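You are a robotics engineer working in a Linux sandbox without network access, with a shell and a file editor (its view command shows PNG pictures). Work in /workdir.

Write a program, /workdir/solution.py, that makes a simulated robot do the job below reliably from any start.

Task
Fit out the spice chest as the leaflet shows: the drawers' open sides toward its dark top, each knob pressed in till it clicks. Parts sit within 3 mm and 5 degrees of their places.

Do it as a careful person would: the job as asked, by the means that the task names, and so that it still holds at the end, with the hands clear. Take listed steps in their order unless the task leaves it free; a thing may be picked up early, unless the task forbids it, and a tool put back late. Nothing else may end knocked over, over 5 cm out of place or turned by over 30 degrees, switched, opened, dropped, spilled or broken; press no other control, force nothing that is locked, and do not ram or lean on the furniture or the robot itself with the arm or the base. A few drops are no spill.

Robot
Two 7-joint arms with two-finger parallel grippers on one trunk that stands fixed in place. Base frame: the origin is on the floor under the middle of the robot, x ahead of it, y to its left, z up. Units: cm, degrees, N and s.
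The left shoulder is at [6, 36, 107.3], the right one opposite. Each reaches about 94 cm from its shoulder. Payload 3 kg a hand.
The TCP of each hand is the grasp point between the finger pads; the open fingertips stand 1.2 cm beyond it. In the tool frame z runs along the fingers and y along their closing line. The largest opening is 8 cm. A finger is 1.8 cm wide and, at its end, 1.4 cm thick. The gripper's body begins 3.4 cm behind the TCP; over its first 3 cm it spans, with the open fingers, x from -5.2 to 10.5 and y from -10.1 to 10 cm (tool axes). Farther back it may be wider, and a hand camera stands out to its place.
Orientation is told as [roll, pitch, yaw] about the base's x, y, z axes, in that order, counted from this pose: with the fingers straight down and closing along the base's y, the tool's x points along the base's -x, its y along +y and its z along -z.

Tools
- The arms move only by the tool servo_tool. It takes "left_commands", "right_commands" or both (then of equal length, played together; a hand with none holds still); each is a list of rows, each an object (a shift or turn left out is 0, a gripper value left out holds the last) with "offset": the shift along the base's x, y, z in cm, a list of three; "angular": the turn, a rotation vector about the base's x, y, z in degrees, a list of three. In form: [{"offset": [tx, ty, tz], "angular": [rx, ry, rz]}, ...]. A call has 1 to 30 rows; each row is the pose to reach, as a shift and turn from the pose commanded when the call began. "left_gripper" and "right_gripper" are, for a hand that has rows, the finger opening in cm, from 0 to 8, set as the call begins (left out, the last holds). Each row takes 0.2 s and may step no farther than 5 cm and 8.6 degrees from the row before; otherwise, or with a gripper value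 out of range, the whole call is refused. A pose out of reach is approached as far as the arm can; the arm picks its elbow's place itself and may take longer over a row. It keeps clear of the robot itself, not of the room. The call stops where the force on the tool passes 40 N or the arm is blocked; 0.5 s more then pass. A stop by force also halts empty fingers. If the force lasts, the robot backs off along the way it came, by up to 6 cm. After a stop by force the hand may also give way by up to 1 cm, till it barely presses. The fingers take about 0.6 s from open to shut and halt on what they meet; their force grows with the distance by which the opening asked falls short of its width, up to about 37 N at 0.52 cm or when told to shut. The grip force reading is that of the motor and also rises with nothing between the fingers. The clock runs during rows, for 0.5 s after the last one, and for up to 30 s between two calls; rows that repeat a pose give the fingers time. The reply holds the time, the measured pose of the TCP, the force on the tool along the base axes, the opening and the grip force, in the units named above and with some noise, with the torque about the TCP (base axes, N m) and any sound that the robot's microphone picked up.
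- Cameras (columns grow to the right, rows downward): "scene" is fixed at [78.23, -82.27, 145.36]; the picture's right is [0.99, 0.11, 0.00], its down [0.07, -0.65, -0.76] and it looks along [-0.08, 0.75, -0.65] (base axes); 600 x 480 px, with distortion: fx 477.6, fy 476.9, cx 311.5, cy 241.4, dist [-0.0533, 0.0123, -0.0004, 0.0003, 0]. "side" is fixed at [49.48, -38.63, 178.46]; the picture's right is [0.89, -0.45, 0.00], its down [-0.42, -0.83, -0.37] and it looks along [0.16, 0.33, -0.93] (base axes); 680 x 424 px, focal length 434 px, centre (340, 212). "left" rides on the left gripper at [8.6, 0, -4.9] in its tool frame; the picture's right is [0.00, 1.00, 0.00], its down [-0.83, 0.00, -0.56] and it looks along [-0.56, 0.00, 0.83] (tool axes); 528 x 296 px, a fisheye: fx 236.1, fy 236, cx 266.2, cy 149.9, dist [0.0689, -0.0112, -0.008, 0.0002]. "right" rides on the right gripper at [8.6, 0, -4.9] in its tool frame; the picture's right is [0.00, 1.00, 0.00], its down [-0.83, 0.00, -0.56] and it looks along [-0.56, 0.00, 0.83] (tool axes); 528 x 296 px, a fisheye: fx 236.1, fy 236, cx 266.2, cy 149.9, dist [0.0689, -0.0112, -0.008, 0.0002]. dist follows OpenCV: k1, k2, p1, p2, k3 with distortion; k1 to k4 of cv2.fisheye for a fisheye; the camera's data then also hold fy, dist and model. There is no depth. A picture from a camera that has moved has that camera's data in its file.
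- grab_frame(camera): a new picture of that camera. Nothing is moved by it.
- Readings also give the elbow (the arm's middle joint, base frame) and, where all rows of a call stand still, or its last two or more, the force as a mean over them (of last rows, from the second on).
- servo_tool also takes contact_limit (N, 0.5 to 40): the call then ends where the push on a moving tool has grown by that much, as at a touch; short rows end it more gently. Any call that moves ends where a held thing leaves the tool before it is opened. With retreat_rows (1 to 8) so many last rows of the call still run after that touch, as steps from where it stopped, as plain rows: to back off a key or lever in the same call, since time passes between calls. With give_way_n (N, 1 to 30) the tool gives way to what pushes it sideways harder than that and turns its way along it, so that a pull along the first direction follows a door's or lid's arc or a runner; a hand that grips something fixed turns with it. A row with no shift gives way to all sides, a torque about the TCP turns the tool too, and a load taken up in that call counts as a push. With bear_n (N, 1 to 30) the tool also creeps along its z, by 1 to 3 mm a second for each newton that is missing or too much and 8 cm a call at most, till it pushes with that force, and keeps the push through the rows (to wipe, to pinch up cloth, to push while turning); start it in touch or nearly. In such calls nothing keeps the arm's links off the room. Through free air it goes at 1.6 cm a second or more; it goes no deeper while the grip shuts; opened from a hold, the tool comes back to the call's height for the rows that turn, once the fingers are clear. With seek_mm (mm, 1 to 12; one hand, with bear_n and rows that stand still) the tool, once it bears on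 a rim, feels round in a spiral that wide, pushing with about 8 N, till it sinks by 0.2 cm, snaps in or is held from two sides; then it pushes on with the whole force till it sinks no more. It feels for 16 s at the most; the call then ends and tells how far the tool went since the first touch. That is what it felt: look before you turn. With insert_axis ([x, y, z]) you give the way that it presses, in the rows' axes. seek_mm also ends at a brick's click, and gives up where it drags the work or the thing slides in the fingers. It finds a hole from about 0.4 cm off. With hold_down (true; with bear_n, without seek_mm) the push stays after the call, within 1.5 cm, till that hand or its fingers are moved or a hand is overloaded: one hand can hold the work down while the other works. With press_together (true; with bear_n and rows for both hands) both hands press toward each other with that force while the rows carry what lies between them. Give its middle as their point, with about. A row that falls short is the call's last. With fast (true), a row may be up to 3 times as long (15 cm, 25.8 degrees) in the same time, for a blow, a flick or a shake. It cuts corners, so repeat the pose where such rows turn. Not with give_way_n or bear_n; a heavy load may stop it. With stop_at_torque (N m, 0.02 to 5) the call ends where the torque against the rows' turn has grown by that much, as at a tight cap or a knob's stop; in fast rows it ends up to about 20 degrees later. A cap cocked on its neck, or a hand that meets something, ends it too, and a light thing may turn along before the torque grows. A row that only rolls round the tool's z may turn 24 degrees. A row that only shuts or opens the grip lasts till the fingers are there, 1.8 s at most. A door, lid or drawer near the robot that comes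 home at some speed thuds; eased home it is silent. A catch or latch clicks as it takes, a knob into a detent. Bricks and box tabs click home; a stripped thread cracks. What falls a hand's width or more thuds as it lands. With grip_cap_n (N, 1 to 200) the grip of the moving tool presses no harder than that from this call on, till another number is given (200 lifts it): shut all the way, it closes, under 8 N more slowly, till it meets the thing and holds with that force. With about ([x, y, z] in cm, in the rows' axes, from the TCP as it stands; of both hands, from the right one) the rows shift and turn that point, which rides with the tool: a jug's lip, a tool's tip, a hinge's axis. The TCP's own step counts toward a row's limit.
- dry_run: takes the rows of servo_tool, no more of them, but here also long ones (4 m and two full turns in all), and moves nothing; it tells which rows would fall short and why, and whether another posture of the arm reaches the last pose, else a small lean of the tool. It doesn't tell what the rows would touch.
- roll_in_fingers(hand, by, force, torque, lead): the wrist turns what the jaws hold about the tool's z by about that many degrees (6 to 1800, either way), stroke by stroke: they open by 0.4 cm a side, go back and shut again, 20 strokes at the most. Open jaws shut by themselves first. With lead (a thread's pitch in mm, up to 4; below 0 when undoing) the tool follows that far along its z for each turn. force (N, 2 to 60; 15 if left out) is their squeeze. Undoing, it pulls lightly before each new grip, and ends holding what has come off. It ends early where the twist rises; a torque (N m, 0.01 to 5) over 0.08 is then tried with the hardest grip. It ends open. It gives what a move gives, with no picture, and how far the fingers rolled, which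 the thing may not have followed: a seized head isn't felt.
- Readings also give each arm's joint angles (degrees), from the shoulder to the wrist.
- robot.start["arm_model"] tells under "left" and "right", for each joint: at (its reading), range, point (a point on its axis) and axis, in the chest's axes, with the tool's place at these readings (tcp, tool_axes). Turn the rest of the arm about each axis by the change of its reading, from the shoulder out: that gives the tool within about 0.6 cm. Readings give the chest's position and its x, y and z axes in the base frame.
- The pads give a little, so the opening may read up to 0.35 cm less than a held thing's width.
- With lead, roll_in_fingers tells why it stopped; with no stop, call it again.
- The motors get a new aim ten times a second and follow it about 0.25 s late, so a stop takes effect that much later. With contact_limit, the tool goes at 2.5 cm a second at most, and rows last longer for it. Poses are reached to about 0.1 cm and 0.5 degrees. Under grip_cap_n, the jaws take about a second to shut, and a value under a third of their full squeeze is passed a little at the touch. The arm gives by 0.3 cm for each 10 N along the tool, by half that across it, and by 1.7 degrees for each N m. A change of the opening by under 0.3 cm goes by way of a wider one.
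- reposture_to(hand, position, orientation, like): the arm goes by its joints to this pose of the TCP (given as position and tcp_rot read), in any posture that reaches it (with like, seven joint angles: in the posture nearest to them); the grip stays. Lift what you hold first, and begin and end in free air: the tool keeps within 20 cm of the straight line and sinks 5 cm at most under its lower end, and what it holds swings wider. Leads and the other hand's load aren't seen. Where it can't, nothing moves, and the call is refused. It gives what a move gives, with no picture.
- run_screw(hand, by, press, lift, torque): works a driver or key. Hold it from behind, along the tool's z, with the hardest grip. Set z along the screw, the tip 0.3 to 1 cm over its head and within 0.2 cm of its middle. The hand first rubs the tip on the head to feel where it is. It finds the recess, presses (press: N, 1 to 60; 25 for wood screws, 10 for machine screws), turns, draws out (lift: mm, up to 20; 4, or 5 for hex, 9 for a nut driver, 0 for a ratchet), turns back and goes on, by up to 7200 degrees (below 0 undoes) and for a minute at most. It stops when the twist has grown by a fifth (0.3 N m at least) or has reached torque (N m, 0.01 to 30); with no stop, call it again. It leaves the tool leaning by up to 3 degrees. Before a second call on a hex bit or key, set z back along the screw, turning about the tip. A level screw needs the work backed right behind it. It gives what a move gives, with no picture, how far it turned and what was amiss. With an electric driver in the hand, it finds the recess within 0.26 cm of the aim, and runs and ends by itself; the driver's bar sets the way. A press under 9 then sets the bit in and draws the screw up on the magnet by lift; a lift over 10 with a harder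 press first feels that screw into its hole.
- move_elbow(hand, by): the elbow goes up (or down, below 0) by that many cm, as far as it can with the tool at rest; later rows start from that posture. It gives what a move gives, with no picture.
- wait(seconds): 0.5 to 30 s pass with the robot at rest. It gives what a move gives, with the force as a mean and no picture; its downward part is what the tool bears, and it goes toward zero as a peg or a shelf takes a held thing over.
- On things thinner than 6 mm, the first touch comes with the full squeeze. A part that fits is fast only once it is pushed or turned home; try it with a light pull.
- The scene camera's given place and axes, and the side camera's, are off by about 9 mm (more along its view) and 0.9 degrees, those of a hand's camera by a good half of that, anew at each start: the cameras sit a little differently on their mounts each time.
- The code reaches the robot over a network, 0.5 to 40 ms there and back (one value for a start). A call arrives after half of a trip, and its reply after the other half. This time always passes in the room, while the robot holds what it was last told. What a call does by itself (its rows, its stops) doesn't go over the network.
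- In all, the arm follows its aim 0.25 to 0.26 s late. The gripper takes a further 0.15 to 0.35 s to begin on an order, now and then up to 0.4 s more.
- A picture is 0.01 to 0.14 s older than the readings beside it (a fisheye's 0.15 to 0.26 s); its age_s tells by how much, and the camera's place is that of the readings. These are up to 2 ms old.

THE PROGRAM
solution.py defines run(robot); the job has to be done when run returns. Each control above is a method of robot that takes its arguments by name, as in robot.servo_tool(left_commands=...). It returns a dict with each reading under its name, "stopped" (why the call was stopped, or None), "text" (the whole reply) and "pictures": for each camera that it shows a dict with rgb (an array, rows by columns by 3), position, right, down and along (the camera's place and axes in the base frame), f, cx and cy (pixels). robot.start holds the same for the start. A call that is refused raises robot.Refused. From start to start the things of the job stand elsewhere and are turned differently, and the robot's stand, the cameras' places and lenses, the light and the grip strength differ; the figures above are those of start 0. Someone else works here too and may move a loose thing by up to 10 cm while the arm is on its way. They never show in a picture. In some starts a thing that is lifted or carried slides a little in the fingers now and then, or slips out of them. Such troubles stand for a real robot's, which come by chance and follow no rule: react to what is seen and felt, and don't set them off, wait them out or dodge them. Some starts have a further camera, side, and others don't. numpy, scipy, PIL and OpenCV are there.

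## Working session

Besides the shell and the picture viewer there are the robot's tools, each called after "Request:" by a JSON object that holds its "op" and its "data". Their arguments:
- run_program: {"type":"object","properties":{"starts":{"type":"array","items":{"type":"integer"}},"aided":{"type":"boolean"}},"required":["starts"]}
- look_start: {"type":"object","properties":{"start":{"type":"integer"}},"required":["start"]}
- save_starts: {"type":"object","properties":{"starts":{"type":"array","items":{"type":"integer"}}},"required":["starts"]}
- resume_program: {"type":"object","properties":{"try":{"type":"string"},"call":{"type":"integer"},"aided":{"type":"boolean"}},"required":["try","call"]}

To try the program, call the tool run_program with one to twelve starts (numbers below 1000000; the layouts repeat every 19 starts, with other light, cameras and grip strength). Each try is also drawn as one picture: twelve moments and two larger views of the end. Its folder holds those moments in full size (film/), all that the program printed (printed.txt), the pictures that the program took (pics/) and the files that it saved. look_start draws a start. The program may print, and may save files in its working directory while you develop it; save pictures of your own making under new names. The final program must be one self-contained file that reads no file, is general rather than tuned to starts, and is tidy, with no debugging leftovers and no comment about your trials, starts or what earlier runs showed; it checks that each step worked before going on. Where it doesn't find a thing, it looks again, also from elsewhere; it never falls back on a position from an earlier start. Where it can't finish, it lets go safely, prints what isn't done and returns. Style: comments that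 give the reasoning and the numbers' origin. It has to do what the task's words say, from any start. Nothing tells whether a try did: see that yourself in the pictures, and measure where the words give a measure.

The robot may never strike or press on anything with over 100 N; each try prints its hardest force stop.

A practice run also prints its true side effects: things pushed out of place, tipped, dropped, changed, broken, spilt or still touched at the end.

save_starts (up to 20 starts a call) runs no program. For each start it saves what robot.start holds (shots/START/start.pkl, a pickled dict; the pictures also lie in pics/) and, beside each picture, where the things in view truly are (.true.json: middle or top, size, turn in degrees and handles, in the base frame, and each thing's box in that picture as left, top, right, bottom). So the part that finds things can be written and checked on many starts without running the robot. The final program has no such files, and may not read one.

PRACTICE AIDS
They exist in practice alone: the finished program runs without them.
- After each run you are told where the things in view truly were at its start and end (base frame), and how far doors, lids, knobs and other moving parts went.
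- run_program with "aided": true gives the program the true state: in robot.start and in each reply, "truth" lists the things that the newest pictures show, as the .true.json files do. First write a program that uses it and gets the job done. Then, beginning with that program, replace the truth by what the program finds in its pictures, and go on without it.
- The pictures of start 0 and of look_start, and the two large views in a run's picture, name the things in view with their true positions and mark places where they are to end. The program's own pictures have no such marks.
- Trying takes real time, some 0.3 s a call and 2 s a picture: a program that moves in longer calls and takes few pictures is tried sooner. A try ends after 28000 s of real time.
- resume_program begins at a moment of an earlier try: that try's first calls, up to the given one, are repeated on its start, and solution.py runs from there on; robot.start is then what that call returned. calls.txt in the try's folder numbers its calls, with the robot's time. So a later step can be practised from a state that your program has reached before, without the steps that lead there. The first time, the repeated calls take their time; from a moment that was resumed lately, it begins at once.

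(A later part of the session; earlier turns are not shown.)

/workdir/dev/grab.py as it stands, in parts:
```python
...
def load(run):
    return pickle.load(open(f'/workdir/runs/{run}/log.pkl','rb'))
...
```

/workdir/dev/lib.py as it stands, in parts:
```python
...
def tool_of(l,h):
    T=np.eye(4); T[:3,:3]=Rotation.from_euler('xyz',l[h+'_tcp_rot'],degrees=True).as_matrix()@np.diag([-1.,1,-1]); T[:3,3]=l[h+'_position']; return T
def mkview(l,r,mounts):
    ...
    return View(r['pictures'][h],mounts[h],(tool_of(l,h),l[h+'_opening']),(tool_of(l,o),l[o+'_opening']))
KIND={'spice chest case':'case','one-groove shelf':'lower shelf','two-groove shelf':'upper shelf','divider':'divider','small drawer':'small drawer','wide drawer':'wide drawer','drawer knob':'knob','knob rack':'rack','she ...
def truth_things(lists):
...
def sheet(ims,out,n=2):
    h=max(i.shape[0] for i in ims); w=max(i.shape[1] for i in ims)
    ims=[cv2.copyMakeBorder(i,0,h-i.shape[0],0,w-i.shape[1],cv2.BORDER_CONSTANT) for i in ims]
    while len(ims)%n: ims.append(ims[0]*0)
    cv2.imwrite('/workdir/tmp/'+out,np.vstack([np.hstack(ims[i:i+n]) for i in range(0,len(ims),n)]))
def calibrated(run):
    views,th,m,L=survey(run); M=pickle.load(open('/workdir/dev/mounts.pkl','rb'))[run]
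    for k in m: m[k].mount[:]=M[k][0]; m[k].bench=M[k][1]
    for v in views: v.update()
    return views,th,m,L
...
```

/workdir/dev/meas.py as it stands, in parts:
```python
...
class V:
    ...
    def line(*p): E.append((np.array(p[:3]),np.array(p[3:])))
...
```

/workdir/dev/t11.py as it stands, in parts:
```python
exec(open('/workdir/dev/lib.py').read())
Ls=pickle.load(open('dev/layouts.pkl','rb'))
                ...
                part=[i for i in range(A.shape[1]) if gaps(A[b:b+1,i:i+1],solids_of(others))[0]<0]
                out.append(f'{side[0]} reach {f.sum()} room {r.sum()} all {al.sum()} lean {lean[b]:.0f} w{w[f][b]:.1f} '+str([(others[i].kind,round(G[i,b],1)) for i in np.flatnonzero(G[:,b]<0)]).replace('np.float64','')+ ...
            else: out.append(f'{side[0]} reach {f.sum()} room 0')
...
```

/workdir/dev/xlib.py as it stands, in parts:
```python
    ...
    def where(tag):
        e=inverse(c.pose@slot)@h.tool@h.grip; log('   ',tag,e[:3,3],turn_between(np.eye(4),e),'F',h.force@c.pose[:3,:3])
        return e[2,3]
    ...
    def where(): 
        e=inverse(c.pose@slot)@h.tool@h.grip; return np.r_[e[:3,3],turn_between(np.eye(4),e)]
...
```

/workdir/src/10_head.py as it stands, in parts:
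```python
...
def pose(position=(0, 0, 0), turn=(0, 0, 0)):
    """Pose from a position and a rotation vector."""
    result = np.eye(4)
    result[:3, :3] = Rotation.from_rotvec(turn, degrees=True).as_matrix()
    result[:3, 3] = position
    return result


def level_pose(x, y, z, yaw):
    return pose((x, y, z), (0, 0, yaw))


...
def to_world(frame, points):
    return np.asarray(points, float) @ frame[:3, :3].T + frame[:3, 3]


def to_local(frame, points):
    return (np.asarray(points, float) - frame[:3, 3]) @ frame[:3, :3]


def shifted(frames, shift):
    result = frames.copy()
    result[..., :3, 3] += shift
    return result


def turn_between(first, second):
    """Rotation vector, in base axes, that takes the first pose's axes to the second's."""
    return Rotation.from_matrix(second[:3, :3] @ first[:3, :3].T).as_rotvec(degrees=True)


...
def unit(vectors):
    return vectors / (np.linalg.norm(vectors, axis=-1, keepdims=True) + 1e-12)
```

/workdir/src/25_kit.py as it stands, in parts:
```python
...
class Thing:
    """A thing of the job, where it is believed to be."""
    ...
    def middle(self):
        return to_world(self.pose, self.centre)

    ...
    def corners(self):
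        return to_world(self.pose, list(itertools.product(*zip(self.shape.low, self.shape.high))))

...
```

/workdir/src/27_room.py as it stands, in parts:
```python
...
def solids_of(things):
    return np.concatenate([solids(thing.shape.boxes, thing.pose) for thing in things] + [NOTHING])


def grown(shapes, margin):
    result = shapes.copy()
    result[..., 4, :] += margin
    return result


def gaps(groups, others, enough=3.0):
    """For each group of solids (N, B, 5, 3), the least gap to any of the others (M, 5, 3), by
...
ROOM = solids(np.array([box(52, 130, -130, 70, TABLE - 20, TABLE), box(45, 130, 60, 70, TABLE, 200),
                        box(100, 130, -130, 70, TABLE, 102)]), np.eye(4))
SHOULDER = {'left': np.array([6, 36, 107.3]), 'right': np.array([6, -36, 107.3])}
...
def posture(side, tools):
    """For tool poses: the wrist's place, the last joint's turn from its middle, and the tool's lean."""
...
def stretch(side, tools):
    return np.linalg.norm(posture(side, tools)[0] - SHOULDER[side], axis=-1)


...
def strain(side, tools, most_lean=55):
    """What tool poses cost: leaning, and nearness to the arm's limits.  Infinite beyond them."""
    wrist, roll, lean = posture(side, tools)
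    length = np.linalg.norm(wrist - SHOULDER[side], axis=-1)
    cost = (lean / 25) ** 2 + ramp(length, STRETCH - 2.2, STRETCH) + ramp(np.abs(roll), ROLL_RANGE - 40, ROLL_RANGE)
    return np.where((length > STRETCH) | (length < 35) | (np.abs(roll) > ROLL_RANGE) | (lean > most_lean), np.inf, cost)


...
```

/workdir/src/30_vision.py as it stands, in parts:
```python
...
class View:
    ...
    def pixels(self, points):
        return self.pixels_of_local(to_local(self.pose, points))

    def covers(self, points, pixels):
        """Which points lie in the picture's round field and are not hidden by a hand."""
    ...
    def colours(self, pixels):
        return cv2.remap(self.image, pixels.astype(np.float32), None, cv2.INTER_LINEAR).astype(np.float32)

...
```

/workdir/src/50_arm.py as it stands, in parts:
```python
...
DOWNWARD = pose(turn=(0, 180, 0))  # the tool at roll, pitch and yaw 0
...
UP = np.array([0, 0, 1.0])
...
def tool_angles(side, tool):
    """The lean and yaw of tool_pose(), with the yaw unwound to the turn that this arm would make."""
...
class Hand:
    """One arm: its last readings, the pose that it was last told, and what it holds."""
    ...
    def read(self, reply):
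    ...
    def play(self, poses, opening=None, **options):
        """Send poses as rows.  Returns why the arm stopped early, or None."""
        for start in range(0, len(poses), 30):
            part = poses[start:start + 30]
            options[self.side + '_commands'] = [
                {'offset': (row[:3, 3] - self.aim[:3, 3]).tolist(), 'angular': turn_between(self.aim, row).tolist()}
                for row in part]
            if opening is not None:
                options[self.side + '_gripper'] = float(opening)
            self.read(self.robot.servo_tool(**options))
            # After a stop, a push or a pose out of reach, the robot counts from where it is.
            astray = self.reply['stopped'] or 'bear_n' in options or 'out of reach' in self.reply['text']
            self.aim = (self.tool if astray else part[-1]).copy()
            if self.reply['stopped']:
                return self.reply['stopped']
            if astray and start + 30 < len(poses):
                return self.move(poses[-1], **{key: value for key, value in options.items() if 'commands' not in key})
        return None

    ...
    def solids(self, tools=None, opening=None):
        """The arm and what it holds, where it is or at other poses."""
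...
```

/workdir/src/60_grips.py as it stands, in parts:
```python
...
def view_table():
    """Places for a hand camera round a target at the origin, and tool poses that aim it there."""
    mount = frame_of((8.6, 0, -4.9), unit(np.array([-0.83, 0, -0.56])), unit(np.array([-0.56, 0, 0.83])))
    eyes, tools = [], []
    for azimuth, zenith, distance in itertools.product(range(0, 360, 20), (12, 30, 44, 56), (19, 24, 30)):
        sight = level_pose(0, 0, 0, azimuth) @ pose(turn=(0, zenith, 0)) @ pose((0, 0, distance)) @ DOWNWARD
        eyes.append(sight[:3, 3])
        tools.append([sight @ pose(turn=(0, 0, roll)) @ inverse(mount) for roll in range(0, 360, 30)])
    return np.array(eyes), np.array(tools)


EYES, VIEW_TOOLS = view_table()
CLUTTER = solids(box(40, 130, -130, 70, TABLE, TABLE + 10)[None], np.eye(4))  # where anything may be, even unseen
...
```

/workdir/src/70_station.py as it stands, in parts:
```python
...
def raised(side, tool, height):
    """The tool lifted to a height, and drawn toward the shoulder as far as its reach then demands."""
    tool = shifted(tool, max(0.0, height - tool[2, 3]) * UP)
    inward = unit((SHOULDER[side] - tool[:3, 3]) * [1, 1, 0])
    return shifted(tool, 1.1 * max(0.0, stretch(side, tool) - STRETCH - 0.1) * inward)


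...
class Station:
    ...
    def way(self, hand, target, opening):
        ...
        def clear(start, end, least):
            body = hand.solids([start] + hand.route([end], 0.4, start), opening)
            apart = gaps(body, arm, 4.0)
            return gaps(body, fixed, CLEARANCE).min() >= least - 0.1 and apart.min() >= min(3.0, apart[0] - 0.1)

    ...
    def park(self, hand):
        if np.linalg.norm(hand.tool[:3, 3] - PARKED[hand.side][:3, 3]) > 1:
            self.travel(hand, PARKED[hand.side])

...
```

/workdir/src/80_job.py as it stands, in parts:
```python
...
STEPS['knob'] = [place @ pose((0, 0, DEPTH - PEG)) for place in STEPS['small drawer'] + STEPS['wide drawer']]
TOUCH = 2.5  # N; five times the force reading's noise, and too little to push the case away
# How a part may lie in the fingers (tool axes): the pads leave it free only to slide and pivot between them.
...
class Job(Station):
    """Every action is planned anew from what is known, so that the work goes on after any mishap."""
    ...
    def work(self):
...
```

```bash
                if hand.held in (thing, None) and (hand.held or not holders) and not thing.lost]

    # -----------------------------------------------------------------------------------------
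    # Taking and leaving
    # -----------------------------------------------------------------------------------------
    def grasp(self, plan):
        hand, thing = plan.hand, plan.thing
        if hand.held is thing:
            return
        self.travel(hand, backed_off(thing.pose @ plan.pick, 7), opening_for(plan.width))
        self.expect(thing, [hand.look()])
        pick = thing.pose @ plan.pick
        if gaps(hand.solids([pick]), hand.other.solids()[0]).min() < 2.5:
            self.park(hand.other)
        hand.settle(backed_off(pick, 2.6))
        stopped = hand.move(shifted(hand.aim, pick[:3, 3] - hand.tool[:3, 3]), pace=0.1, contact_limit=5)
        # It may have been moved while the hand came down.
        merit = self.confirm(thing, [hand.look()])
        astray = np.linalg.norm((thing.pose @ plan.pick - hand.tool)[:3, 3]) > 0.6
        if not (stopped or astray or merit < 0.5 * BELIEVED[thing.kind]):
            hand.set_opening(0)
            if abs(hand.opening - plan.width + 0.05) < 0.3:
                hand.held, hand.hold, hand.width = thing, inverse(plan.grip), hand.opening
                return
            hand.set_opening(opening_for(plan.width))
        hand.failures.append(pick)
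        hand.move(backed_off(hand.aim, 5))
        raise Mishap(f'the fingers did not get the {thing.kind}', thing.middle)

    def lift(self, hand):
        hand.move(shifted(hand.aim, 2.5 * UP), pace=0.15)

    def release(self, hand):
        hand.held = None
        hand.set_opening(opening_for(hand.width))
        hand.move(backed_off(hand.aim, 3), pace=0.3)

    def watch(self, hand, lowest):
        """Bring the other hand's camera to where it sees the held part's broad side, since the hand's
        own camera sees it only edge on.  Tells whether there is such a place."""
        part, watcher = hand.held, hand.other
        corners = to_local(hand.tool, part.middle + 0.8 * (part.corners - part.middle))
        target = part.middle - [0, 0, part.half[2]]
        boxes = hand_boxes(hand.opening) + [[-0.3] * 3, [0.3] * 3]
        shown = np.array([1 - behind(boxes, eye, corners).mean() for eye in to_local(hand.tool, EYES + target)])
        merits = 2 * shown * np.abs(unit(EYES) @ hand.tool[:3, 1]) - 0.01 * np.linalg.norm(EYES, axis=1)
        busy = grown(hand.solids([shifted(hand.tool, 2 * UP), lowest], 8.0).reshape(-1, 5, 3), 2.0)
        cost, tool = viewpoint(watcher, target, merits, busy)
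        if cost > 0 or not self.way(watcher, tool, 8.0):
            return False
        self.travel(watcher, tool, 8.0)
        return True

    def gauge(self, hand, watched, hosts=()):
        """Measure how the part lies in the fingers, in the same pictures as what it is to go into."""
        part, views = hand.held, [hand.look()]
        if watched:
            views.append(hand.other.look())
            views[1].slack = 5 * SHAKE  # the arms do not agree with each other as well as each with itself
        if hosts:
            self.expect(self.case, views)
        start, trials = [thing.pose for thing in (part, *hosts)], []
        for search in (False, True):
            for thing, frame in zip((part, *hosts), start):
                thing.pose = frame
            if search:
                align(Freedom(part, hand.tool, PLAY), views, self.scene, (0.9, 0, 0.9, 0, 9, 0))
            freedoms = [sliding(host, 0.3, 1) if host is self.case else sliding(host, 0.1, 0.5) for host in hosts]
            fit([Freedom(part, hand.tool, PLAY)] + freedoms, views, self.scene, (3, 2, 1.2, 1.0))
            trials.append((support(part, views, self.scene)[0] - 0.04 * search, [thing.pose for thing in (part, *hosts)]))
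        merit, frames = max(trials, key=lambda trial: trial[0])
        for thing, frame in zip((part, *hosts), frames):
            thing.pose = frame
            if thing.host:
                thing.place = inverse(thing.host.pose) @ frame
        self.carry_along()
        hand.hold = inverse(hand.tool) @ part.pose
        return merit

    def put_down(self, hand, goal):
        part = hand.held
        self.travel(hand, shifted(goal, 2 * UP) @ inverse(hand.hold))
        self.gauge(hand, self.watch(hand, goal @ inverse(hand.hold)))
        hand.settle(shifted(goal, 0.5 * UP) @ inverse(hand.hold))
        hand.creep(1.5, TOUCH)
        landed = part.pose[2, 3] - goal[2, 3] < 0.4
        if not landed:
            hand.failures.append(hand.tool)
            self.lift(hand)
            raise Mishap(f'something is under the {part.kind}', part.middle)
        self.release(hand)
        part.pose = goal
        hand.move(backed_off(hand.aim, 4))
        self.expect(part, [hand.look()])

    # -----------------------------------------------------------------------------------------
    # Fitting
    # -----------------------------------------------------------------------------------------
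    def insert(self, hand, place):
        """Fit the held part, whose seat is `place` in the case's frame."""
        part, entry = hand.held, entry_of(hand.held.kind)
        host = self.case
        if part.kind == 'knob':
            host = min(self.all('small drawer', 'wide drawer'), key=lambda drawer: np.linalg.norm((drawer.place - place)[:3, 3]))
            place = inverse(host.place) @ place
            place[:2, 3] = 0

        def tool_at(height):
            return shifted(host.pose @ place @ inverse(hand.hold), height * UP)

        def height():
            return part.pose[2, 3] + (part.pose[2, :3] @ part.centre) - Thing(part.kind, host.pose @ place).middle[2]

        hosts = list(dict.fromkeys([self.case, host]))
        self.travel(hand, tool_at(entry + 1.5))
        watched = self.watch(hand, tool_at(0))
        for attempt in range(4):
            self.gauge(hand, watched, hosts)
            hand.settle(tool_at(entry + 0.3))
            if self.enter(hand, entry, height, attempt) and self.lower(hand, watched, hosts, tool_at, height):
                break
            hand.move(shifted(hand.aim, (entry + 1.5 - height()) * UP), pace=0.2)
        else:
            hand.failures.append(tool_at(spare_of(part.kind)))
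            raise Mishap(f'the {part.kind} does not go in', self.case.middle)
        self.release(hand)
        part.host, part.place = self.case, inverse(self.case.pose) @ host.pose @ place
        self.carry_along()
        self.press(hand, part)

    def enter(self, hand, entry, height, attempt):
        """Start the part in its opening.  Where it meets a rim, feel for the opening."""
        kind = hand.held.kind
        bite = min(0.9, entry - 0.15)
        if not hand.creep(0.3 + bite, TOUCH) or height() < entry - 0.6:
            return True
        if kind == 'knob' or kind == 'divider' and attempt:
            hand.play([hand.aim], bear_n=4, seek_mm=4, insert_axis=[0, 0, -1])
        else:
            # Along the part's length is where the gauging is least sure.
            along, across = hand.held.pose[:3, :2].T
            phase = np.linspace(0, 2 * np.pi, 25)[1:]
            hand.play([shifted(hand.aim, 0.3 * np.sin(angle) * along + 0.08 * attempt * np.sin(4 * angle) * across)
                       for angle in phase], bear_n=3)
        return height() < entry - 0.6

    def lower(self, hand, watched, hosts, tool_at, height):
        """Take a started part down as far as the fingers have room.  Tells whether it got there."""
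        part = hand.held
        if part.kind == 'knob':
            hand.creep(max(0.1, height() + 0.3), 8)
            return height() < 0.3
        # One end may have stayed on the rim, with the part pivoting in the fingers.
        self.gauge(hand, watched, hosts)
        if height() > DEPTH - 0.5 or np.linalg.norm(turn_between(hand.tool, tool_at(0))) > 2:
            return False
        heights = np.arange(0, spare_of(part.kind) + 0.1, 0.2)
        room = gaps(arm_solids(hand.side, np.array([tool_at(h) for h in heights]), opening_for(hand.width)), self.obstacles())
        lowest = heights[np.argmax(np.r_[room[:-1] > 0.1, True])]
        hand.move(shifted(hand.aim, min(0.0, lowest - height()) * UP), pace=0.08, contact_limit=7)
        return height() < lowest + 1.0

    def press(self, hand, part):
        """Press a part home with the shut fingertips, which also feel whether it is all the way down."""
        top = part.corners[:, 2].max()
        tips = solids(hand_boxes(0.0)[FINGERS], hand.tool)
        under = hand.tool[2, 3] - (tips[:, 3, 2] - (np.abs(tips[:, :3, 2]) * tips[:, 4]).sum(axis=1)).min()
        target = hand.tool.copy()
        target[:3, 3] = np.r_[part.middle[:2] - FINGERTIP * hand.tool[:2, 2], top + under]
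        hand.set_opening(0)
        hand.move(shifted(target, 2.5 * UP))
        hand.move(shifted(target, 0.4 * UP), pace=0.08, contact_limit=6)
        hand.creep(hand.tool[2, 3] - target[2, 3] + 0.6, 8)
        proud = hand.tool[2, 3] - target[2, 3]
        hand.move(shifted(hand.aim, 4 * UP))
        return proud

    # -----------------------------------------------------------------------------------------
    # Making room
    # -----------------------------------------------------------------------------------------
    def set_aside(self, holds, reserved=NOTHING):
        """Stand a part upright on a free spot from which it can be fitted.  Tells whether one could be."""
        part = holds[0].thing
        spots = np.array([[x, y, TABLE] for x in range(58, 82, 2) for y in range(-48, 49, 2)], float)
        tops = to_world(self.case.pose, [place[:3, 3] + DEPTH * UP for place in self.vacant(part.kind)])
        costs = 0.03 * np.linalg.norm(spots - part.middle, axis=1) + np.min(
            [np.maximum(0, upright_stretch(hand.side, spots + 2 * part.half[2] * UP) - STRETCH + 2)
             + 0.3 * max(0, upright_stretch(hand.side, tops).min() - STRETCH) for hand in self.hands], axis=0)
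        frames = np.array([shifted(level_pose(0, 0, 0, yaw), spot) for spot in spots for yaw in range(0, 360, 45)])
        room = gaps(solids(part.bounds, frames), np.concatenate([self.obstacles(part), reserved]), 6.0)
        costs = np.where(room > 2.5, np.repeat(costs, 8) + 0.5 * (6 - room), np.inf)
        order = np.argsort(costs)[:min(400, np.isfinite(costs).sum())]
        for start in range(0, len(order), 16):
            batch = order[start:start + 16]
            plan = cheapest(hold.best(frames[batch], costs[batch]) for hold in holds)
            if plan:
                self.grasp(plan)
                self.lift(plan.hand)
                self.put_down(plan.hand, plan.goal)
                return True
        return False

    def make_way(self, base, needs, reserved=NOTHING):
        """Slide the case or the rest, so that upright fingers reach the points in `needs` (for each
        side) and it is clear of `reserved`; or first move a part that is in its way.  Tells whether
        anything was done."""
        shifts = np.array([[x, y, 0] for x in np.arange(-16, 9.0) for y in np.arange(-16, 17.0)])
        length = np.linalg.norm(shifts, axis=1)
        limit = np.where(length > 0, STRETCH - 1.0, STRETCH - 0.4)  # once it is slid, leave room for error
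        costs = 0.06 * length + 0.3 * (length > 0) + 9 * (base.corners[:, 0].min() + shifts[:, 0] < 55) * (shifts[:, 0] < 0)
        for side, points in needs.items():
            costs += 2 * np.maximum(0, upright_stretch(side, np.array(points)[:, None] + shifts).max(axis=0) - limit)
        ends = solids(base.bounds, shifted(np.tile(base.pose, (len(shifts), 1, 1)), shifts))
        costs += 9 * (gaps(ends, reserved) < 0.5)
        order = np.flatnonzero(costs <= costs[length == 0])
        sweeps = np.repeat(ends[order], 9, axis=1)
        sweeps[:, :, 3] -= np.linspace(0, 1, 9)[:, None] * shifts[order, None]
        riders = [thing for thing in self.standing if base is self.rest and self.rests(thing)]
        blocking = {}
        for thing in self.standing:
            if thing is not base and thing not in riders and not thing.lost:
                shape, now = solids_of([thing]), gaps(ends[length == 0], solids_of([thing]))[0]
                # Beside the case there must also be room for the hand that is to take it.
                room = {'knob': 4.2, 'small drawer': 2.6, 'wide drawer': 2.6}.get(thing.kind, 1) if base is self.case else 0.5
                blocking[thing] = (gaps(sweeps, shape) < min(0.7, now - 0.05)) | (gaps(ends[order], shape, 5.0) < min(room, now - 0.05))
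                costs[order] += blocking[thing] * (1.0 if thing.kind in STEPS and thing.kind not in BOARDS else 99)
        for k in np.argsort(costs[order])[:40]:
            if length[order[k]] == 0:
                break
            blockers = [thing for thing in blocking if blocking[thing][k]]
            if any(self.set_aside(holds, sweeps[k]) for holds in map(self.holds, zip(blockers)) if holds):
                return True
            if not blockers and self.slide(base, riders, shifts[order[k]]):
                return True
        return False

    def rests(self, thing):
        """Whether it is a board that stands in the rest."""
        return thing.kind in BOARDS and abs(thing.corners[:, 2].min() - TABLE - REST_FLOOR) < 0.3 and abs(thing.pose[2, 2]) > 0.99

    def slide(self, base, riders, shift):
        """Draw the case by a wall, or the rest by a board in it, along the bench."""
        plans = []
        for handle in riders or [base]:
            others = self.obstacles(handle)
            for hand in self.hands:
                holds = Holds(hand, handle, others)
                holds.obstacles = self.obstacles(base, *riders, fitted=base is not self.case)
                # The less the pull turns it, the better the grip holds.
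                lever = np.cross((handle.pose @ holds.grips)[:, :3, 3] - base.middle, unit(shift))[:, 2]
                holds.costs = holds.costs + 0.15 * np.abs(lever) + 0.5 * (handle.kind == 'divider')
                plans.append(None if hand.held else holds.best([shifted(handle.pose, shift)]))
        plan = cheapest(plans)
        if not plan:
            return False
        hand = plan.hand
        self.grasp(plan)
        goal = shifted(hand.aim, shift)
        if gaps(hand.solids([goal]), hand.other.solids()[0]).min() < 2.5:
            self.park(hand.other)
        start, before = plan.thing.pose, {thing: thing.pose for thing in [base] + riders}
        try:
            hand.move(goal, pace=0.1, contact_limit=15)
            self.release(hand)
        finally:
            for thing, frame in before.items():
                thing.pose = shifted(frame, (plan.thing.pose - start)[:3, 3] * [1, 1, 0])
            self.carry_along()
        self.review(base.middle)
        return True

    def case_needs(self):
        """For each side, the places still to be filled with boards or drawers that lie nearer to that arm."""
        needs = collections.defaultdict(list)
        for kind in list(STEPS)[:-1]:
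            middles = [thing.middle for thing in self.loose(kind) if not thing.lost]
            if middles:
                side = 'left' if np.mean(middles, axis=0)[1] > 0 else 'right'
                needs[side] += [to_world(self.case.pose, place[:3, 3] + (DEPTH + 4) * UP) for place in self.vacant(kind)]
        return needs

    def uncover(self, part):
        """Move whatever keeps the hands from a part.  Tells whether anything was done."""
        fixed = solids_of(self.all('rest', 'rack'))
        for holds in (Holds(hand, part, fixed) for hand in self.hands):
            for k in np.argsort(holds.costs)[:60:6]:
                arm = arm_solids(holds.hand.side, part.pose @ holds.picks[k:k + 1], opening_for(holds.widths[k]))
                for thing in self.standing:
                    if thing is not part and thing.kind in STEPS and gaps(arm, solids_of([thing]))[0] < 0:
                        if self.holds([thing]) and self.set_aside(self.holds([thing]), arm[0]):
                            return True
                if self.make_way(self.case, {}, arm[0]):
                    return True
        return False

    # -----------------------------------------------------------------------------------------
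    # The steps
    # -----------------------------------------------------------------------------------------
    def advance(self, kind):
        """Do the next thing that brings a part of this kind nearer to its place."""
        held = [hand.held for hand in self.hands if hand.held]
        parts = held or [thing for thing in self.loose(kind) if not thing.lost]
        if self.case.lost or not parts:
            raise Mishap(f'the {"case" if self.case.lost else kind} is not to be seen', self.case.middle)
        if not held:
            if self.make_way(self.case, self.case_needs()):
                return
            tops = [part.middle + (part.half[2] + 1) * UP for part in parts if self.rests(part)]
            if tops and self.make_way(self.rest, {'left' if tops[0][1] > 0 else 'right': tops}):
                return
        holds = self.holds(parts)
        if parts[0].kind == kind:
            goals = [self.case.pose @ place @ turn for place in self.vacant(kind) for turn in parts[0].symmetries()]
            plan = cheapest(hold.best(goals, spare=spare_of(kind), most_lean=46 if kind == 'knob' else 32) for hold in holds)
            if plan:
                place = inverse(self.case.pose) @ plan.goal
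                if not held:
                    self.grasp(plan)
                    self.lift(plan.hand)
                self.insert(plan.hand, place)
                return
        for part in parts:
            if self.set_aside([hold for hold in holds if hold.thing is part]):
                return
        if held or not any(self.uncover(part) for part in parts):
            raise Mishap(f'no grip gets the {parts[0].kind} to its place', parts[0].middle)

    def work(self):
        self.survey()
        for kind in STEPS:
            for _ in range(30):
                if not self.loose(kind):
                    break
                try:
                    self.advance(kind)
                except Mishap as mishap:
                    print(mishap)
                    if mishap.place is not None:
                        self.review(mishap.place)
            else:
                return
        for hand in self.hands:
            self.park(hand)


def run(robot):
    Job(robot).work()
E
python3 - <<'E'
s=open('/workdir/src/70_station.py').read()
s=s.replace('''    def obstacles(self, *but):
        return solids_of([thing for thing in self.things if thing.host or thing in self.standing and thing not in but])
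''','''    def obstacles(self, *but, fitted=True):
        return solids_of([thing for thing in self.standing if thing not in but]
                         + [thing for thing in self.things if thing.host and fitted])
''')
open('/workdir/src/70_station.py','w').write(s)
E
cat dev/x1.py
```

```text
def run(robot):
    r=Spy(robot); L=Hand(r,'left'); R=Hand(r,'right')
    th=truth_things(robot.start['truth']); c=[t for t in th if t.kind=='case'][0]
    for h,o,sg in ((L,R,1),(R,L,-1)):
        o.move(tool_pose((45,-sg*42,104),0))
        for yaw,dx,dy,z,lean in ((0,-3,0,92,(0,0)),(-90,0,3,92,(0,0)),(-180,3,0,92,(0,0)),(-180,3,0,92,(0,-20)),(-90,0,0,97,(20,0)),(0,-3,0,92,(0,0)),(60,0,0,90,(0,0)),(0,-3,0,92,(0,0))):
            h.move(tool_pose((c.pose[0,3]+dx,c.pose[1,3]+sg*dy,z),sg*yaw,(sg*lean[0],lean[1])))
            h.look(); h.wait(1.0); h.look()
        h.move(tool_pose((45,sg*42,104),0))
    R.move(tool_pose((95,-40,95),0)); R.move(shifted(R.aim,(-10,0,0)))
    r.save()
```

```bash
cd /workdir && cat > dev/mock.py <<'E'
exec(open('/workdir/dev/lib.py').read())
Ls=pickle.load(open('/workdir/dev/layouts.pkl','rb'))
def short(t): return ''.join(w[0] for w in t.kind.split())
class Mock:
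    class Refused(Exception): pass
    def __init__(s,k):
        st=pickle.load(open(f'/workdir/shots/{k%19}/start.pkl','rb')); s.T={h:tool_of(st,h) for h in('left','right')}; s.o={'left':8.,'right':8.}; s.t=0; s.w=0; s.n=0; s.start=s.reply(); s.notes=[]
    def reply(s):
        r={'text':'','stopped':None,'time':s.t}
        for h in s.T:
            r[h+'_position']=s.T[h][:3,3].copy(); r[h+'_tcp_rot']=Rotation.from_matrix((s.T[h]@DOWNWARD)[:3,:3]).as_euler('xyz',degrees=True); r[h+'_force']=[0,0,0]; r[h+'_opening']=s.o[h]
        return r
    def wait(s,seconds): s.t+=seconds; return s.reply()
    def servo_tool(s,**k):
        s.n+=1
        for h in s.T:
            if h+'_commands' in k:
                T0=s.T[h]; prev=T0
                if h+'_gripper' in k: s.o[h]=k[h+'_gripper'] or s.w; s.w=0
                for r in k[h+'_commands']:
                    T=pose(T0[:3,3]+r['offset'],r['angular']); T[:3,:3]=T[:3,:3]@T0[:3,:3]; s.t+=.2
                    assert np.linalg.norm(T[:3,3]-prev[:3,3])<5 and np.linalg.norm(turn_between(prev,T))<8.6
                    if stretch(h,T)>71.9: s.notes.append(f'stretch{stretch(h,T):.1f}')
                    if abs(posture(h,T)[1])>162: s.notes.append(f'roll{posture(h,T)[1]:.0f}')
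                    prev=T
                s.T[h]=T; s.t+=.5
        return s.reply()
def layout(k):
    th=truth_things([Ls[k%19]])
    if not any(t.kind=='rest' for t in th):
        u=[t for t in th if t.kind=='upper shelf'][0]; th.append(Thing('rest',shifted(u.pose,-.7*UP)))
    if k>=19:   # perturbed copies
        rng=np.random.default_rng(k)
        for t in th:
            if t.kind in('case','knob') or 'drawer' in t.kind:
                for _ in range(30):
                    p=t.pose; t.pose=shifted(p@level_pose(0,0,0,rng.uniform(-180,180) if t.kind!='case' else rng.choice([0,0,90,-90,180])+rng.uniform(-30,30)),np.r_[rng.uniform(-6,6,2),0])
                    if gaps(solids(t.bounds,t.pose)[None],np.concatenate([solids(o.bounds,o.pose) for o in th if o is not t]))[0]>1.5 and t.corners[:,0].min()>53.5 and min(np.linalg.norm(t.middle-SHOULDER[s]) for s in SHOULDER)<93.5 and (t.kind!='case' or t.middle[0]<84): break
                    t.pose=p
    return th
class MJ(Job):
    def survey(s):
        for t in layout(s.k):
            m=[x for x in s.all(t.kind) if x.lost][0]; m.pose,m.lost=t.pose,False
        for h in s.hands: s.park(h)
    def confirm(s,*a): return 1
    def gauge(s,*a): return 1
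    def review(s,p): pass
    def grasp(s,plan):
        h=plan.hand
        if h.held is not plan.thing:
            T=plan.thing.pose@plan.pick; sk=np.linalg.norm(turn_between(plan.pick,plan.grip)); ln=posture(h.side,T)[2]
            s.out.append(f'{h.side[0].upper()}{short(plan.thing)}'+(f'{ln:.0f}°' if ln>1 else '')+(f'sk{sk:.0f}' if sk>1 else '')+('x' if plan.width>7 else '')+(f'({plan.cost:.1f})' if plan.cost>3 else ''))
            so=h.set_opening
            def f(o):
                if o==0: s.robot.w=plan.width
                return so(o)
            h.set_opening=f
            try: Job.grasp(s,plan)
            finally: del h.set_opening
    def put_down(s,h,g): s.out.append(f'>[{g[0,3]:.0f},{g[1,3]:.0f}]'); Job.put_down(s,h,g)
    def slide(s,b,r,sh):
        ok=Job.slide(s,b,r,sh)
        if ok: s.out.append(f'~{b.kind}[{sh[0]:.0f},{sh[1]:.0f}]')
        return ok
    def watch(s,*a):
        w=Job.watch(s,*a)
        if not w: s.out.append('nw')
        return w
Hand.look=lambda s:s.read(s.robot.wait(.6))
if __name__=='__main__':
  for k in eval(sys.argv[1]):
    r=Mock(k); j=MJ(r); j.k=k; j.robot=r; j.out=[]; t0=time.time()
    import builtins; seen=[]
    def print(*a):
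        j.out.append('!'+str(a[0])); seen.append(1)
        if len(seen)>3: raise KeyboardInterrupt
    try: j.work()
    except KeyboardInterrupt: pass
    builtins.print(k,'OK' if all(t.host for t in j.all(*STEPS)) else 'FAIL',f'cpu{time.time()-t0:.0f} t{r.t:.0f} n{r.n}',' '.join(j.out),sorted(set(r.notes))[::3] or '',flush=True)
E
(python3 dev/mock.py 'range(0,10)' > tmp/m0.txt 2>&1 & python3 dev/mock.py 'range(10,19)' > tmp/m1.txt 2>&1; wait); cat tmp/m0.txt tmp/m1.txt
```

```text
Traceback (most recent call last):
  File "/workdir/dev/mock.py", line 78, in <module>
    try: j.work()
         ~~~~~~^^
  File "/workdir/src/80_job.py", line 368, in work
    self.survey()
    ~~~~~~~~~~~^^
  File "/workdir/dev/mock.py", line 45, in survey
    for h in s.hands: s.park(h)
                      ~~~~~~^^^
  File "/workdir/src/70_station.py", line 90, in park
    self.travel(hand, PARKED[hand.side])
    ~~~~~~~~~~~^^^^^^^^^^^^^^^^^^^^^^^^^
  File "/workdir/src/70_station.py", line 79, in travel
    stops = self.way(hand, target, opening)
  File "/workdir/src/70_station.py", line 75, in way
    return [first] * (height > hand.aim[2, 3]) + [last] * (height > target[2, 3]) + [target]
           ~~~~~~~~^~~~~~~~~~~~~~~~~~~~~~~~~~~
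TypeError: can't multiply sequence by non-int of type 'numpy.bool'
Traceback (most recent call last):
  File "/workdir/dev/mock.py", line 78, in <module>
    try: j.work()
         ~~~~~~^^
  File "/workdir/src/80_job.py", line 368, in work
    self.survey()
    ~~~~~~~~~~~^^
  File "/workdir/dev/mock.py", line 45, in survey
    for h in s.hands: s.park(h)
                      ~~~~~~^^^
  File "/workdir/src/70_station.py", line 90, in park
    self.travel(hand, PARKED[hand.side])
    ~~~~~~~~~~~^^^^^^^^^^^^^^^^^^^^^^^^^
  File "/workdir/src/70_station.py", line 79, in travel
    stops = self.way(hand, target, opening)
  File "/workdir/src/70_station.py", line 75, in way
    return [first] * (height > hand.aim[2, 3]) + [last] * (height > target[2, 3]) + [target]
           ~~~~~~~~^~~~~~~~~~~~~~~~~~~~~~~~~~~
TypeError: can't multiply sequence by non-int of type 'numpy.bool'
```

```bash
cd /workdir && python3 - <<'E'
s=open('/workdir/src/70_station.py').read()
s=s.replace("return [first] * (height > hand.aim[2, 3]) + [last] * (height > target[2, 3]) + [target]","return [stop for stop, end in ((first, hand.aim), (last, target)) if height > end[2, 3]] + [target]")
open('/workdir/src/70_station.py','w').write(s)
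E
cat > dev/mock.sh <<'E'
#!/bin/bash
cd /workdir; (python3 dev/mock.py "list($1)[::2]" > tmp/m0.txt 2>&1 & python3 dev/mock.py "list($1)[1::2]" > tmp/m1.txt 2>&1; wait); cat tmp/m0.txt tmp/m1.txt | sort -s -n -k1,1
E
chmod +x dev/mock.sh; dev/mock.sh 'range(19)'
```

```text
0 OK cpu22 t499 n265 Rsd >[70,-42] nw Lsd >[60,40] nw Rc ~case[-12,0] Lls8° Lus nw Ld nw Ld nw Rsd Lsd nw Rsd Rsd nw Rwd nw Lk nw Lk nw Lk8° nw Lk8° nw Lk15° nw 
1 OK cpu23 t468 n254 Lc ~case[-5,0] Lus ~rest[-1,0] Lls nw Lus nw Ld nw Ld nw Rsd nw Rsd nw Rsd nw Rsd12°sk10(4.7) Rwd8° nw Lk nw Lk nw Lk nw Lk nw Lc(3.4) ~case[5,-5] Rk8° nw 
2 OK cpu11 t464 n256 Rwd >[58,-24] nw Lc ~case[-4,0] Lus ~rest[-5,0] Lls nw Lus nw Ld nw Ld nw Rsd nw Rsd nw Rsd nw Rsd nw Lwd8° Lk nw Lk nw Lk nw Lk nw Lk15° nw 
3 OK cpu13 t506 n269 Lk23°(3.0) >[58,24] nw Lk >[58,32] nw Lc ~case[-13,-7] Lus ~rest[-4,-7] Lls nw Lus nw Ld nw Ld nw Rsd nw Rsd nw Rsd15° Rsd15° nw Rwd8° Lk nw Lk nw Lk nw Lk nw Lk8° nw 
4 OK cpu12 t463 n245 Lus ~rest[-5,1] Lls nw Lus Ld nw Ld nw Rsd Rsd Rsd8° Rsd15°x Rwd nw Lk nw Lk nw Lk nw Lk nw Lk8° nw 
5 OK cpu11 t474 n258 Rk22° >[58,-32] nw Lc ~case[-3,-1] Lus ~rest[-2,0] Lls nw Lus nw Ld nw Ld nw Rsd nw Rsd nw Rsd8° nw Rsd15°x Rwd8° Rk nw Lk nw Lk nw Lk nw Lk8° nw 
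6 OK cpu12 t496 n263 Rk >[58,-36] nw Lk >[70,42] nw Lc ~case[-7,0] Lls nw Lus nw Ld nw Ld nw Rsd Rsd nw Rsdx nw Rsd15°x Lwd8° nw Rk nw Lk nw Lk nw Lk nw Lk15° nw 
7 OK cpu10 t438 n244 Lc ~case[-4,-2] Lus ~rest[-3,0] Lls8° nw Lus nw Ld nw Ld nw Lsd nw Rsd nw Rsd nw Rsd15°x(3.4) Rwd nw Lk nw Lk nw Lk nw Lk nw Lk30°(5.3) nw 
8 OK cpu11 t465 n247 Lus ~rest[-3,0] Lls nw Lus nw Ld nw Ld nw Rsd nw Rsd nw Rsd nw Rsd15°x Rwd nw Lk nw Lk nw Lk nw Rk nw Lc8° ~case[-3,-5] Lk38°(6.8) nw 
9 FAIL cpu13 t432 n231 Lsd >[58,-20] nw Rsd >[60,-34] nw Lc ~case[-4,-3] Lls nw Lus nw Ld nw Ld nw Lsd nw Rsd nw Rsd Rsdx nw Rwd9°sk5 Lk nw Lk nw Lk nw Lk7° !the left hand did not arrive: no way is free Lk7° !the left hand did not arrive: no way is free Lk7° !the left hand did not arrive: no way is free Lk7° !the left hand did not arrive: no way is free 
10 OK cpu11 t488 n264 Rwd >[58,-40] nw Lc ~case[-5,0] Lls nw Lus nw Ld nw Ld nw Rsd nw Rsd nw Rsd nw Rsd31°sk10(7.7) >[80,-22] Rsd8° nw Rwd nw Lk nw Lk nw Lk nw Lk nw Lk23°(3.7) 
11 OK cpu13 t494 n261 Lk8° >[58,44] nw Lus ~rest[-5,0] Lls nw Lus nw Ld nw Ld nw Rsd nw Rsd nw Rsd8° Rsdx nw Rwd nw Lk nw Lk nw Lk nw Lk nw Rc(3.2) ~case[0,-6] Lk nw 
12 FAIL cpu11 t441 n236 Rk23°(3.3) >[60,-26] nw Lc ~case[-4,-2] Lus ~rest[-1,1] Lls8° Lus nw Ld nw Ld nw Lsd nw Rsd nw Rsd15°x Rsd22°(3.4) >[80,-24] nw Rsd nw Rwd8° nw Rk nw Lk nw Lk nw Lk !the left hand did not arrive: no way is free Lk !the left hand did not arrive: no way is free Lk !the left hand did not arrive: no way is free Lk !the left hand did not arrive: no way is free 
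13 OK cpu11 t471 n250 Rwd >[58,-24] nw Lc ~case[-5,0] Lls8° Lus nw Ld nw Ld nw Lsd nw Rsd nw Rsd nw Rsd25°sk10(6.4) nw Rwd nw Lk nw Lk nw Lk8° nw Lk8° nw Lk15° nw 
14 OK cpu11 t452 n242 Lus ~rest[-3,0] Lls8° nw Lus nw Ld nw Ld nw Rsd nw Rsd nw Rsd15°(3.9) Rsd30°x(7.5) Rwd nw Lk nw Lk nw Lk nw Lk nw Rk23°(4.1) nw 
15 OK cpu14 t529 n282 Lk >[70,42] nw Rk38°(7.5) >[64,-46] nw Rk(3.5) >[80,-36] nw Lc ~case[-7,0] Lus ~rest[-2,2] Lls8° nw Lus nw Ld nw Ld nw Rsd nw Lsd nw Rsd nw Rsd8° nw Rwd8° nw Lk nw Rk nw Rk nw Lk8° nw Lk23°(3.1) nw 
16 OK cpu12 t512 n279 Rsd >[80,-48] nw Lk >[72,34] nw Rc ~case[-10,1] Lus ~rest[-1,1] Lls8° nw Lus nw Ld nw Ld nw Rsd nw Rsd nw Rsd nw Rsd15° Rwd nw Lk nw Lk nw Lk8° nw Lk15°(3.7) nw Lk45°(10.7) >[80,38] nw Lk8° nw 
17 OK cpu13 t509 n271 Lk23°(3.7) >[76,42] nw Rk8° >[58,-46] nw Lc ~case[-6,0] Lus ~rest[-4,0] Lls nw Lus nw Ld nw Ld nw Rsd nw Rsd nw Rsd nw Rsd15°x Rwd8° nw Lk nw Lk nw Lk nw Rk nw Lk nw 
18 OK cpu12 t466 n260 Lwd >[58,-16] nw Rsd >[62,-32] nw Lc ~case[-10,-9] Lls nw Lus nw Ld nw Ld nw Rsd nw Rsd nw Rsd7° nw Rsd8°x nw Lwd nw Lk nw Lk nw Lk nw Lk nw Lk23°(3.1) nw 
```

```bash
cd /workdir && cat > dev/t12.py <<'E'
import sys; sys.argv=['x','[]']
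exec(open('/workdir/dev/mock.py').read())
vp=viewpoint
def viewpoint(hand,target,merits,obst):
    c,t=vp(hand,target,merits,obst)
    tools=shifted(VIEW_TOOLS,target); f=np.isfinite(strain(hand.side,tools,50))
    S=hand.solids(tools[f],8.0); a=gaps(S,obst)>2; b=gaps(S,CLUTTER)>2; r=gaps(S,ROOM)>2; M=np.repeat(merits[:,None],12,1)[f]
    print(hand.other.held.kind,round(c,2),'best merit',merits.max().round(2),'reach',f.sum(),M.max().round(2),'busy',a.sum(),M[a].max().round(2),'clutter',b.sum(),M[b].max().round(2),'all',(a&b&r).sum(),M[a&b&r].max().round(2),'way',t is not None and bool(j.way(hand,t,8.)))
    return c,t
k=8; r=Mock(k); j=MJ(r); j.k=k; j.robot=r; j.out=[]; j.work()
E
python3 dev/t12.py
```

```text
lower shelf 0.15 best merit 1.47 reach 698 1.47 busy 6 0.28 clutter 682 1.47 all 6 0.28 way True
upper shelf 0.12 best merit 1.47 reach 851 1.47 busy 9 0.36 clutter 832 1.47 all 9 0.36 way TrueTraceback (most recent call last):
  File "/workdir/dev/t12.py", line 10, in <module>
    k=8; r=Mock(k); j=MJ(r); j.k=k; j.robot=r; j.out=[]; j.work()
                                                         ~~~~~~^^
  File "/workdir/src/80_job.py", line 374, in work
    self.advance(kind)
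    ~~~~~~~~~~~~^^^^^^
  File "/workdir/src/80_job.py", line 359, in advance
    self.insert(plan.hand, place)
    ~~~~~~~~~~~^^^^^^^^^^^^^^^^^^
  File "/workdir/src/80_job.py", line 155, in insert
    watched = self.watch(hand, tool_at(0))
  File "<string>", line 67, in watch
  File "/workdir/src/80_job.py", line 87, in watch
    cost, tool = viewpoint(watcher, target, merits, busy)
                 ~~~~~~~~~^^^^^^^^^^^^^^^^^^^^^^^^^^^^^^^
  File "/workdir/dev/t12.py", line 8, in viewpoint
    print(hand.other.held.kind,round(c,2),'best merit',merits.max().round(2),'reach',f.sum(),M.max().round(2),'busy',a.sum(),M[a].max().round(2),'clutter',b.sum(),M[b].max().round(2),'all',(a&b&r).sum(),M[a&b&r].max().round(2),'way',t is not None and bool(j.way(hand,t,8.)))
                                                                                                                             ~~~~~~~~^^
    return umr_maximum(a, axis, None, out, keepdims, initial, where)
ValueError: zero-size array to reduction operation maximum which has no identity
```

```bash
cd /workdir && python3 - <<'E'
s=open('/workdir/src/70_station.py').read()
s=s.replace("apart.min() >= min(3.0, apart[0] - 0.1)","apart.min() >= min(1.8, apart[0] - 0.1)").replace("apart = gaps(body, arm, 4.0)","apart = gaps(body, arm)")
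open('/workdir/src/70_station.py','w').write(s)
s=open('/workdir/src/60_grips.py').read()
s=s.replace("(12, 30, 44, 56), (19, 24, 30))","(12, 30, 44, 56, 64), (21, 26, 31, 37))")
open('/workdir/src/60_grips.py','w').write(s)
s=open('/workdir/src/80_job.py').read()
s=s.replace("busy = grown(hand.solids([shifted(hand.tool, 2 * UP), lowest], 8.0).reshape(-1, 5, 3), 2.0)","busy = hand.solids([shifted(hand.tool, UP), lowest]).reshape(-1, 5, 3)")
open('/workdir/src/80_job.py','w').write(s)
s=open('/workdir/dev/t12.py').read()
s=s.replace("M[a].max()","M[a].max(initial=-9)").replace("M[a&b&r].max()","M[a&b&r].max(initial=-9)").replace("    return c,t","    if t is not None: e=to_world(t,[8.6,0,-4.9])-target; print('   dist',np.linalg.norm(e).round(),'zen',np.degrees(np.arccos(unit(e)[2])).round(),'faceon',abs(unit(e)@hand.other.tool[:3,1]).round(2),'lean',posture(hand.side,t)[2].round())\n    return c,t")
open('/workdir/dev/t12.py','w').write(s)
E
python3 dev/t12.py
```

```text
lower shelf -1.17 best merit 1.59 reach 982 1.59 busy 84 1.43 clutter 982 1.59 all 84 1.43 way True
   dist 37.0 zen 64.0 faceon 0.9 lean 30.0
upper shelf -1.12 best merit 1.59 reach 1168 1.59 busy 95 1.36 clutter 1168 1.59 all 95 1.36 way True
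   dist 31.0 zen 64.0 faceon 0.83 lean 30.0
divider -1.26 best merit 1.47 reach 1275 1.47 busy 82 1.47 clutter 1275 1.47 all 82 1.47 way True
   dist 31.0 zen 64.0 faceon 0.89 lean 30.0
divider -1.33 best merit 1.47 reach 1085 1.47 busy 84 1.47 clutter 1085 1.47 all 84 1.47 way True
   dist 31.0 zen 64.0 faceon 0.89 lean 30.0
small drawer -0.34 best merit 1.59 reach 830 1.59 busy 78 0.69 clutter 830 1.59 all 78 0.69 way True
   dist 37.0 zen 64.0 faceon 0.71 lean 37.0
small drawer -0.37 best merit 1.59 reach 1068 1.59 busy 84 0.84 clutter 1068 1.59 all 84 0.84 way True
   dist 37.0 zen 64.0 faceon 0.71 lean 37.0
small drawer -0.65 best merit 1.54 reach 965 1.54 busy 90 0.91 clutter 965 1.54 all 90 0.91 way False
   dist 26.0 zen 64.0 faceon 0.67 lean 30.0
small drawer -1.05 best merit 1.33 reach 1172 1.33 busy 77 1.23 clutter 1172 1.33 all 77 1.23 way True
   dist 31.0 zen 64.0 faceon 0.88 lean 30.0
wide drawer -0.49 best merit 1.59 reach 810 1.59 busy 74 0.86 clutter 810 1.59 all 74 0.86 way True
   dist 31.0 zen 64.0 faceon 0.67 lean 37.0
knob -0.01 best merit 0.36 reach 1068 0.36 busy 91 0.31 clutter 1068 0.36 all 91 0.31 way True
   dist 31.0 zen 64.0 faceon 0.83 lean 30.0
knob -0.17 best merit 0.36 reach 1249 0.36 busy 91 0.31 clutter 1249 0.36 all 91 0.31 way True
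   dist 31.0 zen 64.0 faceon 0.83 lean 30.0
knob -0.04 best merit 0.36 reach 1295 0.36 busy 90 0.31 clutter 1295 0.36 all 90 0.31 way True
   dist 31.0 zen 64.0 faceon 0.83 lean 30.0
knob -0.01 best merit 0.36 reach 833 0.36 busy 80 0.31 clutter 833 0.36 all 80 0.31 way True
   dist 31.0 zen 64.0 faceon 0.83 lean 30.0
knob 0.15 best merit 0.58 reach 1043 0.55 busy 98 0.18 clutter 1043 0.55 all 98 0.18 way True
   dist 37.0 zen 64.0 faceon 0.6 lean 30.0
```

```bash
cd /workdir && python3 - <<'E'
s=open('/workdir/src/80_job.py').read()
s=s.replace('''        corners = to_local(hand.tool, part.middle + 0.8 * (part.corners - part.middle))
''','''        corners = to_local(hand.tool, part.middle + np.minimum(0.8 * (part.corners - part.middle), [9, 9, -0.4]))
''')
s=s.replace('''        costs = np.where(room > 2.5, np.repeat(costs, 8) + 0.5 * (6 - room), np.inf)
''','''        front = (part.shape.boxes.reshape(-1, 3)[:, :2] @ frames[:, 0, :2].T).min(axis=0) + frames[:, 0, 3]
        costs = np.where((room > 2.5) & (front > FRONT), np.repeat(costs, 8) + 0.5 * (6 - room), np.inf)
''')
s=s.replace("front = (part.shape.boxes.reshape(-1, 3)[:, :2] @ frames[:, 0, :2].T).min(axis=0) + frames[:, 0, 3]","front = frames[:, 0, 3] - np.abs(frames[:, 0, :3]) @ part.half")
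s=s.replace("+ shifts[:, 0] < 55)","+ shifts[:, 0] < FRONT)")
s=s.replace("TOUCH = 2.5","FRONT = 56.0  # nothing is put nearer to the bench's front edge\nTOUCH = 2.5")
open('/workdir/src/80_job.py','w').write(s)
E
cat > dev/t13.py <<'E'
import sys; K=int(sys.argv[1]); sys.argv=['x','[]']
exec(open('/workdir/dev/mock.py').read())
def travel(s,hand,target,opening=None):
    try: Job.travel(s,hand,target,opening)
    except Mishap:
        print(hand.side,hand.aim[:3,3],tool_angles(hand.side,hand.aim),target[:3,3],tool_angles(hand.side,target),stretch(hand.side,target),hand.held and hand.held.kind)
        for T in (hand.aim,target):
            for h in (0,2,4,6,9,12,15,20):
                b=hand.solids([raised(hand.side,T,T[2,3]+h)],opening)
                print(h,[(t.kind,g.round(2)) for t in s.things if t is not hand.held for g in gaps(b,solids_of([t])) if g<1.6],gaps(b,ROOM),gaps(b,hand.other.solids()[0]))
        raise SystemExit
MJ.travel=travel
r=Mock(K); j=MJ(r); j.k=K; j.robot=r; j.out=[]; j.work(); print(j.out)
E
python3 dev/t13.py 9 | sed 's/np.float64//g'; python3 dev/t13.py 12| sed 's/np.float64//g'
```

```text
left [75.693  1.383 88.28 ] [ -0.  -0. -72.] [65.38  52.545 83.746] [ 7.048 -2.565 70.   ] 51.46504184227822 None
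0 [] [3.] [3.]
2 [] [3.] [3.]
4 [] [3.] [3.]
6 [] [3.] [3.]
9 [] [3.] [3.]
12 [] [3.] [3.]
15 [] [3.] [3.]
20 [] [3.] [3.]
0 [] [1.089] [3.]
2 [] [1.089] [3.]
4 [] [1.089] [3.]
6 [] [1.089] [3.]
9 [] [1.089] [3.]
12 [] [1.089] [3.]
15 [] [1.089] [3.]
20 [] [1.089] [3.]
left [71.186  6.39  88.28 ] [  -0.    0. -115.] [70.2  49.3  83.75] [   0.   -0. -132.] 56.83467787131599 None
0 [] [3.] [3.]
2 [] [3.] [3.]
4 [] [3.] [3.]
6 [] [3.] [3.]
9 [] [3.] [3.]
12 [] [3.] [3.]
15 [] [3.] [3.]
20 [] [3.] [3.]
0 [] [0.771] [3.]
2 [] [0.771] [3.]
4 [] [0.771] [3.]
6 [] [0.771] [3.]
9 [] [0.771] [3.]
12 [] [0.771] [3.]
15 [] [0.771] [3.]
20 [] [0.771] [3.]
```

```bash
cd /workdir && cat > dev/t14.py <<'E'
exec(open('/workdir/dev/lib.py').read())
ims=[]
for run in ('005_start9','004_start8','005_start12','004_start3'):
    views,th,m,L=calibrated(run)
    fr=pose((75,0,0),(0,0,-90))
    g=np.dstack(np.meshgrid(np.arange(112,42,-.2),np.arange(75,-75,-.2),[74.],indexing='ij')).astype(np.float32)
    acc=np.zeros(g.shape); w=np.zeros(g.shape[:2])+1e-9
    for v in views:
        px=v.pixels(g); c=v.covers(g.reshape(-1,3),px.reshape(-1,2)).reshape(w.shape)/np.linalg.norm(g-v.eye,axis=2)**8*1e10
        acc+=v.colours(px)*c[...,None]; w+=c
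    im=(acc/w[...,None]).astype(np.uint8)[...,::-1].copy()
    for x in (52,100): cv2.line(im,(0,int((112-x)*5)),(750,int((112-x)*5)),(0,0,255))
    for y in (60,-58): cv2.line(im,(int((75-y)*5),0),(int((75-y)*5),350),(0,0,255))
    ims.append(im)
sheet(ims,'top.png',2)
E
python3 dev/t14.py
```

```text
(no output)
```

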